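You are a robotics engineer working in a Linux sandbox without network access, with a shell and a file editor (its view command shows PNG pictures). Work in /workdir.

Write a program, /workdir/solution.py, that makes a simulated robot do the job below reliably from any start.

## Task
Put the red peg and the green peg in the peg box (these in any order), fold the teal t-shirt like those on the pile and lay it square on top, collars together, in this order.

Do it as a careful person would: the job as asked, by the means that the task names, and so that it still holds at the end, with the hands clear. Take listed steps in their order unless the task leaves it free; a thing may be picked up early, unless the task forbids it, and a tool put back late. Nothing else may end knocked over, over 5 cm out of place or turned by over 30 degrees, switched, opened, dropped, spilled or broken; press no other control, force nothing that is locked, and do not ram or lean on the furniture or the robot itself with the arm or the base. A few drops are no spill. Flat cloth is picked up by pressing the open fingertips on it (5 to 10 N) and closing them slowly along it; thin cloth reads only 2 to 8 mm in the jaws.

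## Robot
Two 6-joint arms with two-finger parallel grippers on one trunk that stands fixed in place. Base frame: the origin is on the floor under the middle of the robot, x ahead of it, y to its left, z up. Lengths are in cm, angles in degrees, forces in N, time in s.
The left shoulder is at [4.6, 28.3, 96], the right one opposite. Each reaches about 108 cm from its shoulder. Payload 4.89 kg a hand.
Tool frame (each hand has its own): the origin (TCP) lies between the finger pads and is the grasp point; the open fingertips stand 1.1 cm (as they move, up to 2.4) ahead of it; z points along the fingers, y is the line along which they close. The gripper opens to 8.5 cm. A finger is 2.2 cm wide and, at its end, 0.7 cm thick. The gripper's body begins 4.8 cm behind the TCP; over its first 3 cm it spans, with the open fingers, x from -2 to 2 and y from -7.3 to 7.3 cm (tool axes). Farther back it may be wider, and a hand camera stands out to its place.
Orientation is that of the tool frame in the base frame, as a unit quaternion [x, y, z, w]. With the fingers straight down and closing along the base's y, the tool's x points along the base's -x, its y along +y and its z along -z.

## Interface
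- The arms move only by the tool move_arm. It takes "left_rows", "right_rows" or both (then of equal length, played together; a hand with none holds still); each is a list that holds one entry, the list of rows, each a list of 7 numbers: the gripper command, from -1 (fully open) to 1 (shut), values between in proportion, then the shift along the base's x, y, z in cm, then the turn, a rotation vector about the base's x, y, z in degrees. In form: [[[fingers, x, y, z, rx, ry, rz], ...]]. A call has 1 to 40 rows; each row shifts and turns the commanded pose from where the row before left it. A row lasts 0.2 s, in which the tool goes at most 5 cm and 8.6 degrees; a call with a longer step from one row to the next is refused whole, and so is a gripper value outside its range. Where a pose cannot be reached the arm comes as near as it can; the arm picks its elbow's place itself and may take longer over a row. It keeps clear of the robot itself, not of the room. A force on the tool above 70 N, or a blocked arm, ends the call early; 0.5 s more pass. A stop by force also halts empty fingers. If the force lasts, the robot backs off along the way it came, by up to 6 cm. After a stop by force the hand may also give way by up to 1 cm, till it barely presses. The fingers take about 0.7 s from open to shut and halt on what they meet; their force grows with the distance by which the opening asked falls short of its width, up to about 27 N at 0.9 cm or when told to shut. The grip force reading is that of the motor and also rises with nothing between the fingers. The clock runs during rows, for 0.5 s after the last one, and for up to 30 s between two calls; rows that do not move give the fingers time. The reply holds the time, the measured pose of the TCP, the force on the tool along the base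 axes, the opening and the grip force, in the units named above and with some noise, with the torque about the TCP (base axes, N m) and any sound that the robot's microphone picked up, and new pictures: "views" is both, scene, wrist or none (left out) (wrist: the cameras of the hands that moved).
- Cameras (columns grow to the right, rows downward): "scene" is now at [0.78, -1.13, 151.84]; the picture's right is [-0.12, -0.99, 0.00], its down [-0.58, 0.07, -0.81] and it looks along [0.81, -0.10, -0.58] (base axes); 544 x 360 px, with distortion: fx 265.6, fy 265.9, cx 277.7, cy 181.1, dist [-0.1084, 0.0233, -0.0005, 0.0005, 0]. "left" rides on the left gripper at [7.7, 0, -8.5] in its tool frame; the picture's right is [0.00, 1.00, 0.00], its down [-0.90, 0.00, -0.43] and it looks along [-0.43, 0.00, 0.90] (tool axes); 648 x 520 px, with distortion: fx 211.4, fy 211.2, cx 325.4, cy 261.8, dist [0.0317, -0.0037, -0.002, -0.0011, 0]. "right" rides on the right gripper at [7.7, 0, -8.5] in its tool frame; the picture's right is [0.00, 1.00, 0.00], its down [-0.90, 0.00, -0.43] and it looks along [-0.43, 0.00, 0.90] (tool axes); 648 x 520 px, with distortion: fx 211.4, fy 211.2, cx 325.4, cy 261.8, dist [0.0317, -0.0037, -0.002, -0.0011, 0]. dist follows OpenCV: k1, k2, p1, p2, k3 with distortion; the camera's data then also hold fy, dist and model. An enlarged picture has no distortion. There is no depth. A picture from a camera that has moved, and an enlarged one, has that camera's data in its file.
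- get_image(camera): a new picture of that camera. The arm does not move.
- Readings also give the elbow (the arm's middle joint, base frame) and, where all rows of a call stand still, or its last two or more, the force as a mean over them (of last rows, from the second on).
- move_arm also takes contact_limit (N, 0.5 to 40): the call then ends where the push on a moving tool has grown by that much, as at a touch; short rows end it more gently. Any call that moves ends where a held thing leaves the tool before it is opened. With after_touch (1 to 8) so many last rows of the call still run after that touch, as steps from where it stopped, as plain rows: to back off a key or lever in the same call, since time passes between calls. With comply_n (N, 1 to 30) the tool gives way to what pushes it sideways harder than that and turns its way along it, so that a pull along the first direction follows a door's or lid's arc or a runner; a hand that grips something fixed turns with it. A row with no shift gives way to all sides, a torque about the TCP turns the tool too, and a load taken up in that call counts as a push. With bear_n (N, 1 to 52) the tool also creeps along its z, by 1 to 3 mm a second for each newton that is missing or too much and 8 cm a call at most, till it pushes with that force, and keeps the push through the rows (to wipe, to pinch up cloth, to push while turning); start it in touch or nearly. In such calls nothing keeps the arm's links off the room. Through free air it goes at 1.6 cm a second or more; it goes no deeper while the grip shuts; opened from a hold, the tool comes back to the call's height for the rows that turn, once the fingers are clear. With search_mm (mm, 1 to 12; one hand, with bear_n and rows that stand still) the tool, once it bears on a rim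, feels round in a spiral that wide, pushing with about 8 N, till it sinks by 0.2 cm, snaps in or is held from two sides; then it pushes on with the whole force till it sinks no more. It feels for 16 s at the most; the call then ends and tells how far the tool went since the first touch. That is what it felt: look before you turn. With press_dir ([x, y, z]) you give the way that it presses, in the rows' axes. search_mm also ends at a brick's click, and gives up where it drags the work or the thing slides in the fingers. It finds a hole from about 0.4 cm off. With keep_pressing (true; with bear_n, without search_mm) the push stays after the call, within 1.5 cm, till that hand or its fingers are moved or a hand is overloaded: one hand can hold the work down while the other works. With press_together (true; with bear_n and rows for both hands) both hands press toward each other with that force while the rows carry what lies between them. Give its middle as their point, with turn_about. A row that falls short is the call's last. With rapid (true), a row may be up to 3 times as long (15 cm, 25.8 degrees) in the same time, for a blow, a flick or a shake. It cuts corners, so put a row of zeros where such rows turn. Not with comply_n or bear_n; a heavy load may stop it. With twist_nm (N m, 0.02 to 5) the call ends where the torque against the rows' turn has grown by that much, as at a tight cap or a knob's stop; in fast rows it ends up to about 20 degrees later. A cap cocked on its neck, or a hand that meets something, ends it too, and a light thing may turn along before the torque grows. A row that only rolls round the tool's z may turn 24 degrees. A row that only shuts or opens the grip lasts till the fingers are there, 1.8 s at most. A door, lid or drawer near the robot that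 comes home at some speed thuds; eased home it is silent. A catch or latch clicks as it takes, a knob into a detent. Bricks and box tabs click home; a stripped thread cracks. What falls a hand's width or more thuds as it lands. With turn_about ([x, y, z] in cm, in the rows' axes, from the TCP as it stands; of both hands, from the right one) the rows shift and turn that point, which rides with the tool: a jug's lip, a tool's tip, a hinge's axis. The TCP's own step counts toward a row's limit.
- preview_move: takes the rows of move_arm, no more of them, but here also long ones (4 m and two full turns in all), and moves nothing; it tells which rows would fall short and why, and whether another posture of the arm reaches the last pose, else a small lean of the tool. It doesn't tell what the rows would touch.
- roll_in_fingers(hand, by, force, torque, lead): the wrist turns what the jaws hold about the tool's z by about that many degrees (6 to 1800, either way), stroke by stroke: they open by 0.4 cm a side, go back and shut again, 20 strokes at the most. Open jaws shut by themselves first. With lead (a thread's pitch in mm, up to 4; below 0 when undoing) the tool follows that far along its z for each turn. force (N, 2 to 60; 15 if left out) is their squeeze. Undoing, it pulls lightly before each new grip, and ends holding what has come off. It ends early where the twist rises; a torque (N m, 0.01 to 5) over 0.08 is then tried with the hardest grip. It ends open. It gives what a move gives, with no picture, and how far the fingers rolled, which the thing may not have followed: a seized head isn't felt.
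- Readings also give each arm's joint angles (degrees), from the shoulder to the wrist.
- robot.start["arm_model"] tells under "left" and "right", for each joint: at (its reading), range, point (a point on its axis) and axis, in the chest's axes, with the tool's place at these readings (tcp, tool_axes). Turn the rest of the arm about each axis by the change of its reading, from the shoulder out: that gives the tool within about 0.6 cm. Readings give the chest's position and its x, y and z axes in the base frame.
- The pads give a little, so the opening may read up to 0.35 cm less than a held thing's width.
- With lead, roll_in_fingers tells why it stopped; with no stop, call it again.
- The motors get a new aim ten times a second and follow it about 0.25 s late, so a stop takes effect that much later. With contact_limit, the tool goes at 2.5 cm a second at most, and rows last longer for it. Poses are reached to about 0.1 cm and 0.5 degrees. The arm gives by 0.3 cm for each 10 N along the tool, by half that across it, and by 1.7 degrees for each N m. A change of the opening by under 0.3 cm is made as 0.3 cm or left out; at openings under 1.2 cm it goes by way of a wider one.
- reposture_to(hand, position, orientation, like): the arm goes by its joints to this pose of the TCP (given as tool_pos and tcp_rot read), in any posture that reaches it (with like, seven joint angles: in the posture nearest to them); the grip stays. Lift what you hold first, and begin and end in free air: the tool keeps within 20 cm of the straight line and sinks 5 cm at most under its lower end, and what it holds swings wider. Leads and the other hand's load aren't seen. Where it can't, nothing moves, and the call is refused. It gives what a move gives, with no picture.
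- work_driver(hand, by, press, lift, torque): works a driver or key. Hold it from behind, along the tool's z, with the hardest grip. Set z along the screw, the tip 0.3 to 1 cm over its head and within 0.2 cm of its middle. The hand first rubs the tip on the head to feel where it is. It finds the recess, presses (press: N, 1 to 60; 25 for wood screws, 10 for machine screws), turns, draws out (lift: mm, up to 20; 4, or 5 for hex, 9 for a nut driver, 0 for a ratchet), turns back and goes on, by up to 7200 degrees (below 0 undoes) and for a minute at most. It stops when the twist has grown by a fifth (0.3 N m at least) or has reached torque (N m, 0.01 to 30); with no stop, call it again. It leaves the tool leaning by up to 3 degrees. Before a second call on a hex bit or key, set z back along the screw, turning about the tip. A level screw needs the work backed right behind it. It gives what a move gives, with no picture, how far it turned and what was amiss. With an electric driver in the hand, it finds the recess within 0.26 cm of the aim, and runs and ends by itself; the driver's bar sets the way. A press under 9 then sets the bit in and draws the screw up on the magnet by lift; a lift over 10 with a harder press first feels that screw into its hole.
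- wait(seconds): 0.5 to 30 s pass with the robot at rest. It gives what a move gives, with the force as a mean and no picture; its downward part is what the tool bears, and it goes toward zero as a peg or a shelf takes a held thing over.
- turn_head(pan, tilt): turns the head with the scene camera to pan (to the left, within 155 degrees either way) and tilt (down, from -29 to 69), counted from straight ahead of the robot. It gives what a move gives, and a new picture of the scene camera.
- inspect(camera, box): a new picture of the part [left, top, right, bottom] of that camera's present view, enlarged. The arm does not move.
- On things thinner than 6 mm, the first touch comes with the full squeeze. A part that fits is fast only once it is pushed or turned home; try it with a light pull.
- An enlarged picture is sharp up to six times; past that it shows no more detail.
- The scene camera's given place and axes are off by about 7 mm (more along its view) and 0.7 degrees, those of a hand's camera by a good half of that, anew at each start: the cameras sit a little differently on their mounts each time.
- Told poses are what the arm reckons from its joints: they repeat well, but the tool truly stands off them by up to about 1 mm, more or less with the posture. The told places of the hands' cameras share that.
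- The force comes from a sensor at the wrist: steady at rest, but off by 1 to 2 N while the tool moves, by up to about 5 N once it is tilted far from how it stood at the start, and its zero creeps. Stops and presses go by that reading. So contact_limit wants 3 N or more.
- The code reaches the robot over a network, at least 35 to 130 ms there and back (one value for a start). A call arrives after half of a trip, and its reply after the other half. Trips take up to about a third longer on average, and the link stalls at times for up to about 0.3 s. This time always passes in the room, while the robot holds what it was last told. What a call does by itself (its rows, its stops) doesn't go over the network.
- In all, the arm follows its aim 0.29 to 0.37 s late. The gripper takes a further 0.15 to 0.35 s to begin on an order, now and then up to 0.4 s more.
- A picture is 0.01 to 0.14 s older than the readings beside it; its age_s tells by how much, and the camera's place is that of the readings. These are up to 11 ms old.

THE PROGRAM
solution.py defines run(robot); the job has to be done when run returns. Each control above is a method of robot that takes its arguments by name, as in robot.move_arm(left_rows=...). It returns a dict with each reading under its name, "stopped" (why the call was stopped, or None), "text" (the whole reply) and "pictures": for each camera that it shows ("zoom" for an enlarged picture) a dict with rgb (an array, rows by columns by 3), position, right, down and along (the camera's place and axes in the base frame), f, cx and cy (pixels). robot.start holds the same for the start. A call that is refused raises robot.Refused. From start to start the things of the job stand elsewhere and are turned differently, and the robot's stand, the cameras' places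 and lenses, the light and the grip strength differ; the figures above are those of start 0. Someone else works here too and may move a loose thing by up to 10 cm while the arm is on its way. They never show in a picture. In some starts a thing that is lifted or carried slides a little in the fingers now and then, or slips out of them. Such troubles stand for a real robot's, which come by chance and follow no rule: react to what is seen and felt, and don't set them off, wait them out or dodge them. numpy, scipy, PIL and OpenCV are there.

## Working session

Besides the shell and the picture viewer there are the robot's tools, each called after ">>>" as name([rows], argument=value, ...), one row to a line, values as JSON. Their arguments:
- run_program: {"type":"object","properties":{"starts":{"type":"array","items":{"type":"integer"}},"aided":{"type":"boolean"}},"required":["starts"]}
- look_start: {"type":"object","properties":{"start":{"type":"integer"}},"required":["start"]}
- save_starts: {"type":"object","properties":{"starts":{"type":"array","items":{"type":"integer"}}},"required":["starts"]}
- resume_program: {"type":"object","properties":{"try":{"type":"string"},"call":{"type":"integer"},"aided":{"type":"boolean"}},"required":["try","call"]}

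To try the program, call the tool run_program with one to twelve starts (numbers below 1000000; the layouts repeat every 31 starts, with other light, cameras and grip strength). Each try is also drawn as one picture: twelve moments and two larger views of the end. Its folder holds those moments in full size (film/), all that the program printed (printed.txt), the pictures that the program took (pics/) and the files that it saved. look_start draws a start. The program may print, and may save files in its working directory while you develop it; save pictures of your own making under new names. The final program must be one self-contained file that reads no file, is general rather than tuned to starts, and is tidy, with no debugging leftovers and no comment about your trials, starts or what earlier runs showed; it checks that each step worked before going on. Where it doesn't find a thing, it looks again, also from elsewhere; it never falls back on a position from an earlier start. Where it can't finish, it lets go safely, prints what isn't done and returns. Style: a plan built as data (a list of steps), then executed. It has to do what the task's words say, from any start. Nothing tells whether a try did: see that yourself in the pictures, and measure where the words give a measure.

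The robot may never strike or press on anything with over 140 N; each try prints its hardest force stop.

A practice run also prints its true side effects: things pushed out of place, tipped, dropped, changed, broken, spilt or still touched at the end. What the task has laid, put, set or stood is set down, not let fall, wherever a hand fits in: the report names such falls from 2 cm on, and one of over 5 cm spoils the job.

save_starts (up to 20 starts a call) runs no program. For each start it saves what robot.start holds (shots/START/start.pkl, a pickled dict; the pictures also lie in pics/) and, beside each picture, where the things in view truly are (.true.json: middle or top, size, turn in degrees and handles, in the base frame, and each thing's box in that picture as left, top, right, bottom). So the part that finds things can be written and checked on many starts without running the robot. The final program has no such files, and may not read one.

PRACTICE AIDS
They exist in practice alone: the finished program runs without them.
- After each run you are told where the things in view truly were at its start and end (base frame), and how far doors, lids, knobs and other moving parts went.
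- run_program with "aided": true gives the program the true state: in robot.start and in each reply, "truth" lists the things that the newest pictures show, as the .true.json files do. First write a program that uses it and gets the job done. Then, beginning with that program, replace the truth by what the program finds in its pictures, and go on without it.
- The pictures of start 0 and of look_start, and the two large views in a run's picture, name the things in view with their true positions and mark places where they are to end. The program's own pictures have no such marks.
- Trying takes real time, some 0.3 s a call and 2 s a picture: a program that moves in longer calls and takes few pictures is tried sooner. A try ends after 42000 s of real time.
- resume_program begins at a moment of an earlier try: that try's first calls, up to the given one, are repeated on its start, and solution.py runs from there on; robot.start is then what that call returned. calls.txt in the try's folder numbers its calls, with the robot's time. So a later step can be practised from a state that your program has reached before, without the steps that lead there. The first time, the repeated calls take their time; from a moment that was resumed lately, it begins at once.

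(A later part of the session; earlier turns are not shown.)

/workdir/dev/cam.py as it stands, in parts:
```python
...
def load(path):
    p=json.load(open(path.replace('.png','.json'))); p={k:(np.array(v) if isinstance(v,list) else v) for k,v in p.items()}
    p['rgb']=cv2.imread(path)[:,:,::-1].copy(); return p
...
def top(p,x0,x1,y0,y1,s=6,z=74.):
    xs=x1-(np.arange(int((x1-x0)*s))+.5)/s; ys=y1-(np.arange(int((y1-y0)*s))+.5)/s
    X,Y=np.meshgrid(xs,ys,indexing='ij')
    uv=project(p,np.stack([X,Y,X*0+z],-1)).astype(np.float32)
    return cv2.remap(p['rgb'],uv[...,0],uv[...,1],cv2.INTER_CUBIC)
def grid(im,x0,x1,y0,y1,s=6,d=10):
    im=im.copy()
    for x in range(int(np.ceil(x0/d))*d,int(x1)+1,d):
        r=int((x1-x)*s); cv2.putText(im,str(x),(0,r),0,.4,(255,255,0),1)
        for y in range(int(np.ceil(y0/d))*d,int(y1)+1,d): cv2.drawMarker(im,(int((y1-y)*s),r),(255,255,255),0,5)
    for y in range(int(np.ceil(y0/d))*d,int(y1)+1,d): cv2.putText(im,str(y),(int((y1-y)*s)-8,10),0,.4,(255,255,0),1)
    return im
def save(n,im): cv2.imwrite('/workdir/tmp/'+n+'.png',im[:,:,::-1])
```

View /workdir/tmp/a.png

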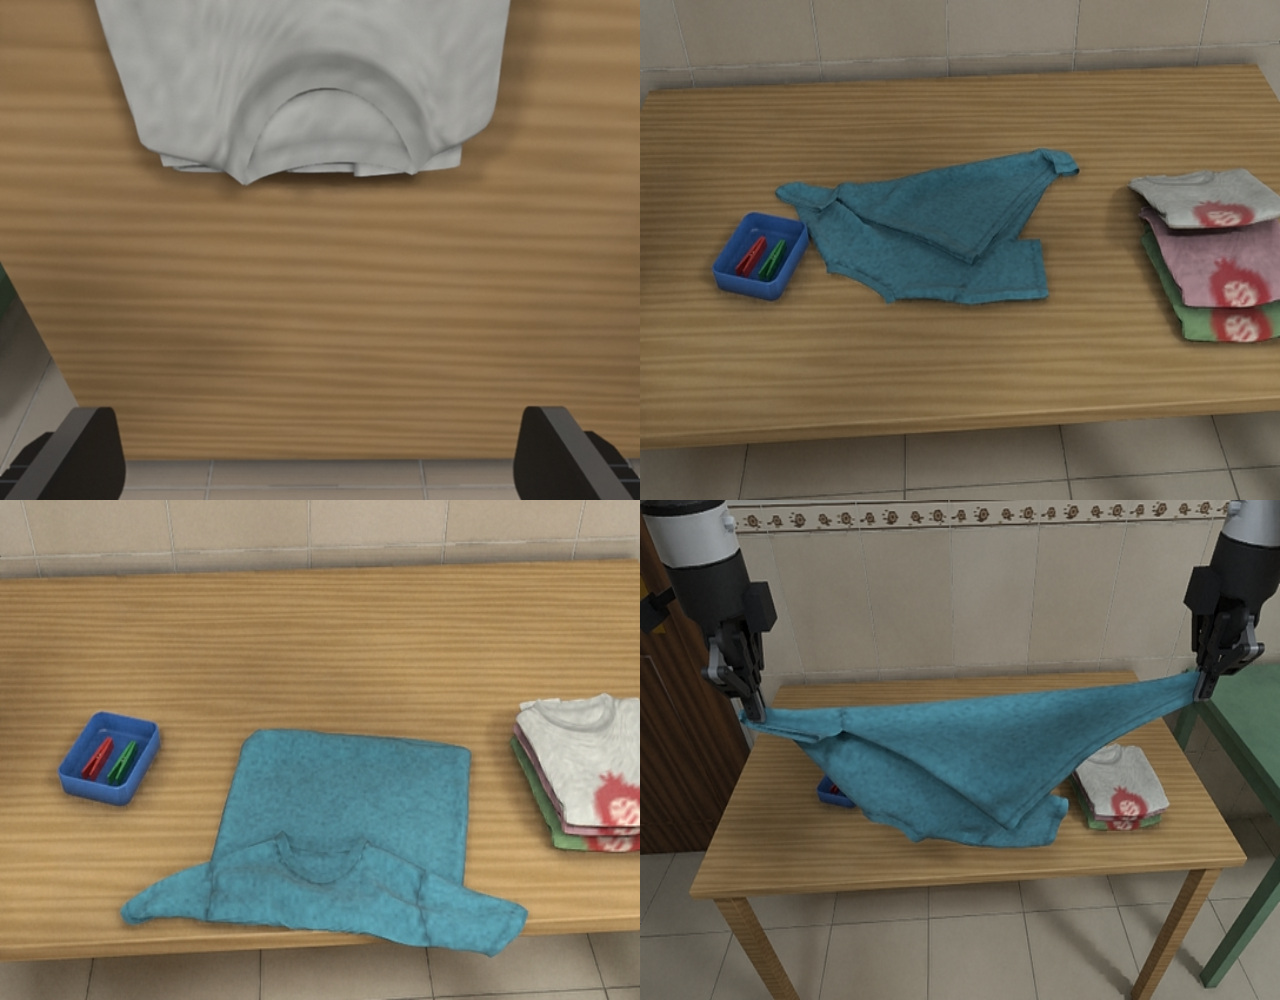

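```bash
cd /workdir/dev; cat > lay.py <<'E'
import json,numpy as np
def layout(n):
    th={}
    for c in ['left','right','scene']:
        for t in json.load(open(f'/workdir/shots/{n}/pics/000_{c}.true.json'))['things']:
            if t['name']=='folded t-shirt' and t['centre'][2]<78.5: continue
            th[t['name']]=t
    a={22:-45,29:45}.get(n%31,0); eu=np.array([np.cos(np.radians(a)),np.sin(np.radians(a))]); ev=np.array([-eu[1],eu[0]])
    o=np.array(th['teal t-shirt']['centre'][:2])-24.5*eu
    return th,o,eu,ev,a
def rect(c,sx,sy,yaw):
    a=np.radians(yaw); R=np.array([[np.cos(a),-np.sin(a)],[np.sin(a),np.cos(a)]])
    return np.array(c[:2])+np.array([[-1,-1],[1,-1],[1,1],[-1,1]])*[sx/2,sy/2]@R.T
HALF=[(0,2),(6.2,0),(14.3,3.5),(26.5,10),(21.5,20),(17,17.5),(17,43.3)]
OUT=np.array(HALF+[(-s,t) for s,t in HALF[::-1][:-1]])
if __name__=='__main__':
    import cv2
    tiles=[]
    for n in range(31):
        th,o,eu,ev,a=layout(n); T=lambda P:np.stack([(np.array(P)[...,:2]-o)@eu,(np.array(P)[...,:2]-o)@ev],-1)
        s=2.2; px=lambda q:np.stack([(55-q[...,1])*s,(55-q[...,0])*s],-1).round().astype(np.int32)
        im=np.full((150,250,3),255,np.uint8); im[:int(55*s)]=(190,215,235)
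        for k,col in (('peg box',(255,0,0)),('folded t-shirt',(120,120,120))):
            if k in th: t=th[k]; cv2.fillPoly(im,[px(T(rect(t['centre'],*t['size'][:2],t['yaw'])))],col)
        for k,col in (('red peg',(0,0,255)),('green peg',(0,160,0))):
            if k in th: t=th[k]; cv2.fillPoly(im,[px(T(rect(t['centre'],*t['size'][:2],t['yaw'])))],col)
        for y,col in ((42,(0,0,200)),(-42,(0,130,0))):
            c=px(T([6,y])); cv2.circle(im,tuple(int(x) for x in c),int(104*s),col,1)
        b=T(th['peg box']['centre']); p=T(th['folded t-shirt']['centre']) if 'folded t-shirt' in th else [25,-39]
        vc=(b[1]-7+p[1]+12)/2
        cv2.polylines(im,[px(np.stack([43.3-OUT[:,1],vc+OUT[:,0]],-1))],True,(150,150,0),1)
        cv2.polylines(im,[px(np.stack([OUT[:,1],vc+OUT[:,0]],-1))],True,(200,0,200),1)
        cv2.putText(im,f'{n} x0={o[0]:.0f} y={o[1]:.0f}',(2,145),0,.45,(0,0,0),1); im[:,-1]=0; im[-1]=0; tiles.append(im)
    tiles+=[tiles[0]*0]*5
    cv2.imwrite('/workdir/tmp/a.png',np.vstack([np.hstack(tiles[i:i+6]) for i in range(0,36,6)]))
E
python3 lay.py
```

```text
Traceback (most recent call last):
  File "/workdir/dev/lay.py", line 29, in <module>
    b=T(th['peg box']['centre']); p=T(th['folded t-shirt']['centre']) if 'folded t-shirt' in th else [25,-39]
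        ~~^^^^^^^^^^^
KeyError: 'peg box'
```

View /workdir/tmp/a.png

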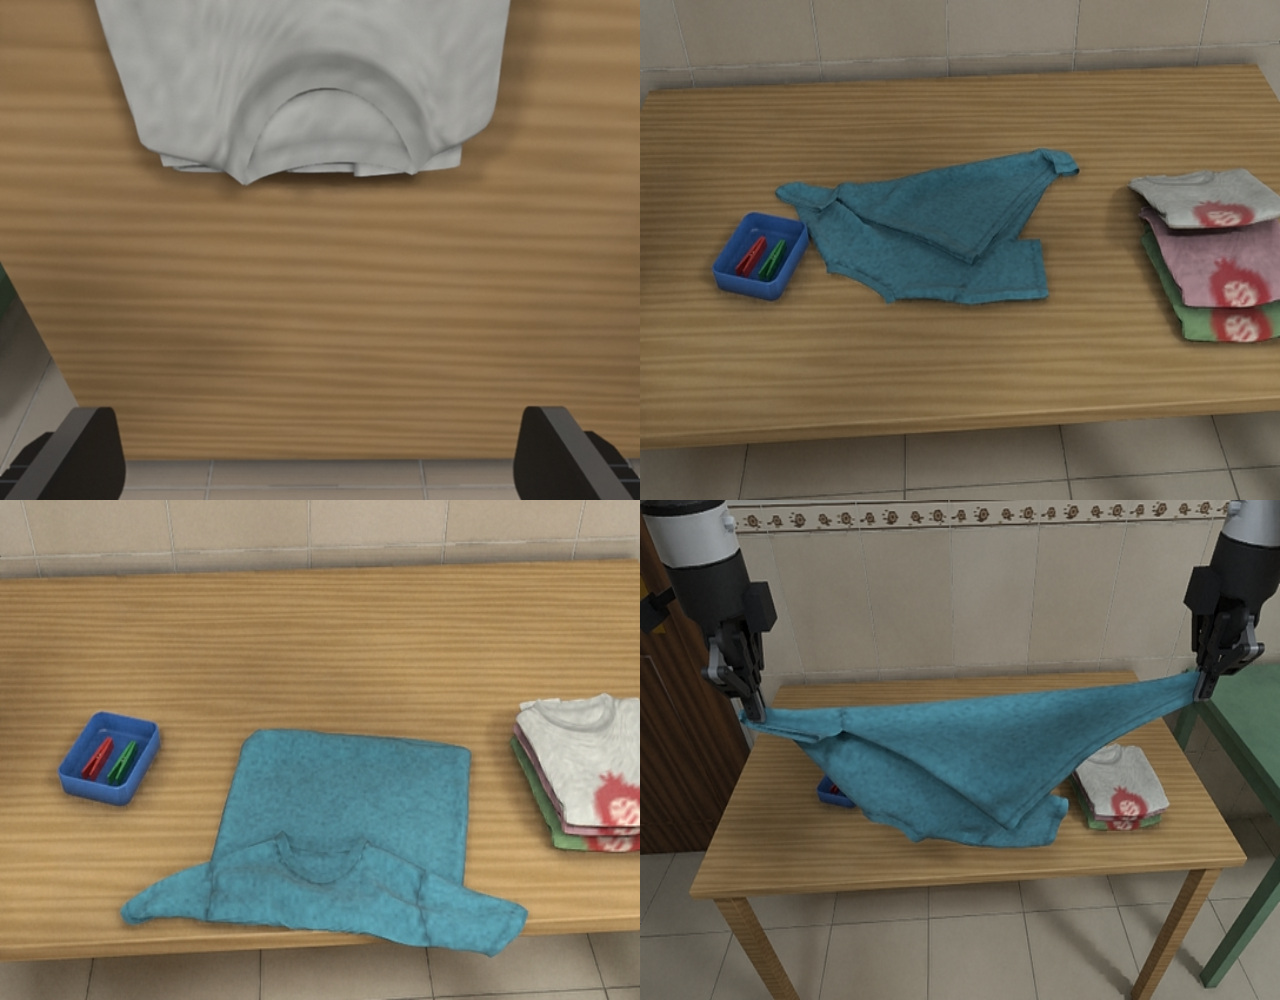

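```bash
cd /workdir/dev; python3 - <<'E'
s=open('lay.py').read()
s=s.replace("    a={22:-45","    if 'peg box' not in th and 'eid pegs' in th: t=th['eid pegs']; th['peg box']=dict(centre=t['top'],size=[11,13],yaw=t['yaw'])\n    a={22:-45")
s=s.replace("b=T(th['peg box']['centre']);","b=T(th['peg box']['centre']) if 'peg box' in th else [25,32];")
open('lay.py','w').write(s)
E
python3 lay.py
```

```text
(no output)
```

View /workdir/tmp/a.png

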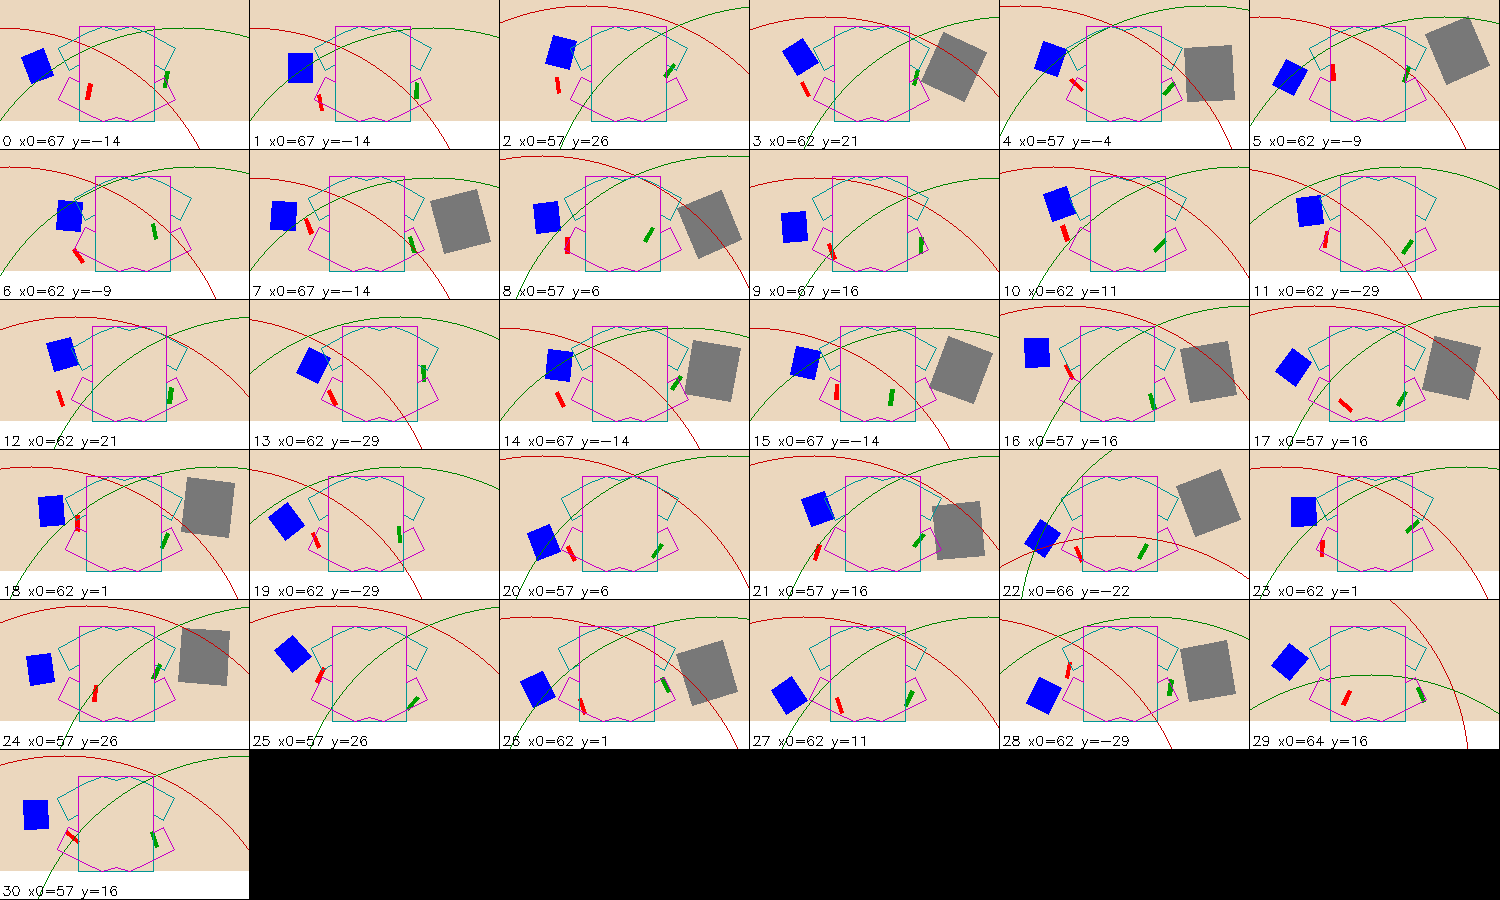

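```bash
cd /workdir/dev; python3 - <<'E'
import pickle,json
s=pickle.load(open('../shots/4/start.pkl','rb'))
print([k for k in s.keys()])
for h in ('left','right'):
    m=s['arm_model'][h]; print(h,json.dumps(m)[:1800]); print(s[h+'_joint angles'])
print(s['pictures']['left'].keys())
E
cat ../runs/008_start66/calls.txt | cut -c1-200 | head -30; cat ../runs/008_start66/printed.txt | cut -c1-300
```

```text
['stopped', 'text', 'clock', 'left_tool_pos', 'left_tcp_rot', 'left_wrist_force', 'left_torque', 'left_opening', 'left_grasp_force', 'left_joint angles', 'left_elbow', 'right_tool_pos', 'right_tcp_rot', 'right_wrist_force', 'right_torque', 'right_opening', 'right_grasp_force', 'right_joint angles', 'right_elbow', 'chest position', 'chest axes', 'head pan, tilt', 'pictures', 'arm_model']
left {"at": [5.85, 14.42, 0.0, 88.43, 102.88, 90.09, 5.8], "range": [[-170.0, 170.0], [-95.0, 112.0], [0.0, 0.0], [2.0, 164.0], [-66.0, 273.0], [-170.0, 170.0], [-175.0, 175.0]], "point": [[6.0, 42.0, 0.0], [4.59, 28.27, 0.0], [4.59, 28.27, 0.0], [16.46, 40.22, 41.16], [54.48, 36.33, 32.44], [53.18, 23.69, 32.44], [63.14, 22.69, 22.45]], "axis": [[0.0, 0.0, -1.0], [0.102, 0.9948, 0.0], [0.0, 0.0, 0.0], [0.102, 0.9948, 0.0], [-0.102, -0.9948, 0.0], [0.9948, -0.102, 0.0006], [-0.0007, -0.0015, 1.0]], "slides": [false, false, false, false, false, false, false], "tcp": [63.15, 22.71, 8.24], "tool_axes": [[-1.0, 0.0009, -0.0007], [0.0009, 1.0, 0.0015], [0.0007, 0.0015, -1.0]]}
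[5.9, 14.4, 0.0, 88.4, 102.9, 90.1, 5.8]
right {"at": [3.24, 17.25, 0.0, 87.32, 104.54, 89.96, 3.21], "range": [[-170.0, 170.0], [-95.0, 112.0], [0.0, 0.0], [2.0, 164.0], [-66.0, 273.0], [-170.0, 170.0], [-175.0, 175.0]], "point": [[6.0, -42.0, 0.0], [5.22, -28.22, 0.0], [5.22, -28.22, 0.0], [18.54, -40.59, 40.59], [56.42, -38.44, 30.73], [55.7, -25.76, 30.73], [65.68, -25.19, 20.72]], "axis": [[0.0, 0.0, 1.0], [-0.0566, 0.9984, 0.0], [0.0, 0.0, 0.0], [-0.0566, 0.9984, 0.0], [0.0566, -0.9984, 0.0], [-0.9984, -0.0566, 0.0005], [-0.0005, 0.0006, -1.0]], "slides": [false, false, false, false, false, false, false], "tcp": [65.67, -25.18, 6.52], "tool_axes": [[-1.0, -0.0005, 0.0005], [-0.0005, 1.0, 0.0006], [-0.0005, 0.0006, -1.0]]}
[3.2, 17.2, 0.0, 87.3, 104.5, 90.0, 3.2]
dict_keys(['position', 'right', 'down', 'along', 'f', 'cx', 'cy', 'fy', 'dist', 'model', 'age_s', 'rgb'])
1 1.1 s turn_head
2 2.6 s move_arm
3 9.8 s move_arm
4 17.9 s move_arm
5 20.1 s move_arm
6 22.2 s move_arm
7 25.4 s move_arm
8 28.9 s move_arm
9 29.0 s inspect
10 29.1 s inspect
11 30.8 s move_arm
12 30.9 s get_image
13 44.4 s move_arm
14 44.5 s get_image
15 48.2 s move_arm
16 51.0 s move_arm
17 52.5 s move_arm
18 52.6 s inspect
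19 57.0 s move_arm
20 61.0 s move_arm
21 62.9 s move_arm
22 63.0 s inspect
23 64.6 s wait
24 66.2 s wait
25 67.8 s wait
variant 2
```

```bash
cd /workdir/dev; python3 - <<'E'
from cam import *
out=[]
for n,(x0,x1,y0,y1) in ((66,(68,112,-34,36)),(35,(52,104,-38,32))):
    p=pickle.load(open(f'../runs/008_start{n}/end.pkl','rb')); t=[t for t in p['truth'] if 'teal' in t['name']][0]; print(t)
    s=14; im=top(p,x0,x1,y0,y1,s,74.3); im=grid(im,x0,x1,y0,y1,s,5)
    for q in t['own_corners']+[t['neck']]: cv2.circle(im,(int((y1-q[1])*s),int((x1-q[0])*s)),4,(255,0,0),-1)
    out.append(im)
save('a',np.vstack(out))
E
```

```text
{'name': 'teal t-shirt', 'centre': [93.7, 0.4, 74.6], 'corners': [[76.0, -16.2, 74.8], [106.2, -23.1, 74.7], [102.0, 28.7, 74.6], [83.1, 18.3, 74.2]], 'top_z': 77.5, 'own_corners': [[82.5, -5.0, 75.7], [102.0, -25.4, 74.7], [75.6, -15.1, 74.8], [102.0, 28.7, 74.6]], 'lies_open': 0.57, 'neck': [80.8, 12.6, 74.2]}
{'name': 'teal t-shirt', 'centre': [68.7, -4.3, 74.5], 'corners': [[86.3, -25.7, 74.2], [88.1, 8.6, 75.4], [60.4, 23.3, 75.2], [57.7, -28.0, 74.0]], 'top_z': 77.1, 'own_corners': [[88.3, 6.1, 74.1], [85.5, -25.3, 74.2], [59.5, -27.5, 74.4], [62.3, 22.6, 74.8]], 'lies_open': 0.66, 'neck': [70.4, -2.8, 74.6]}
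```

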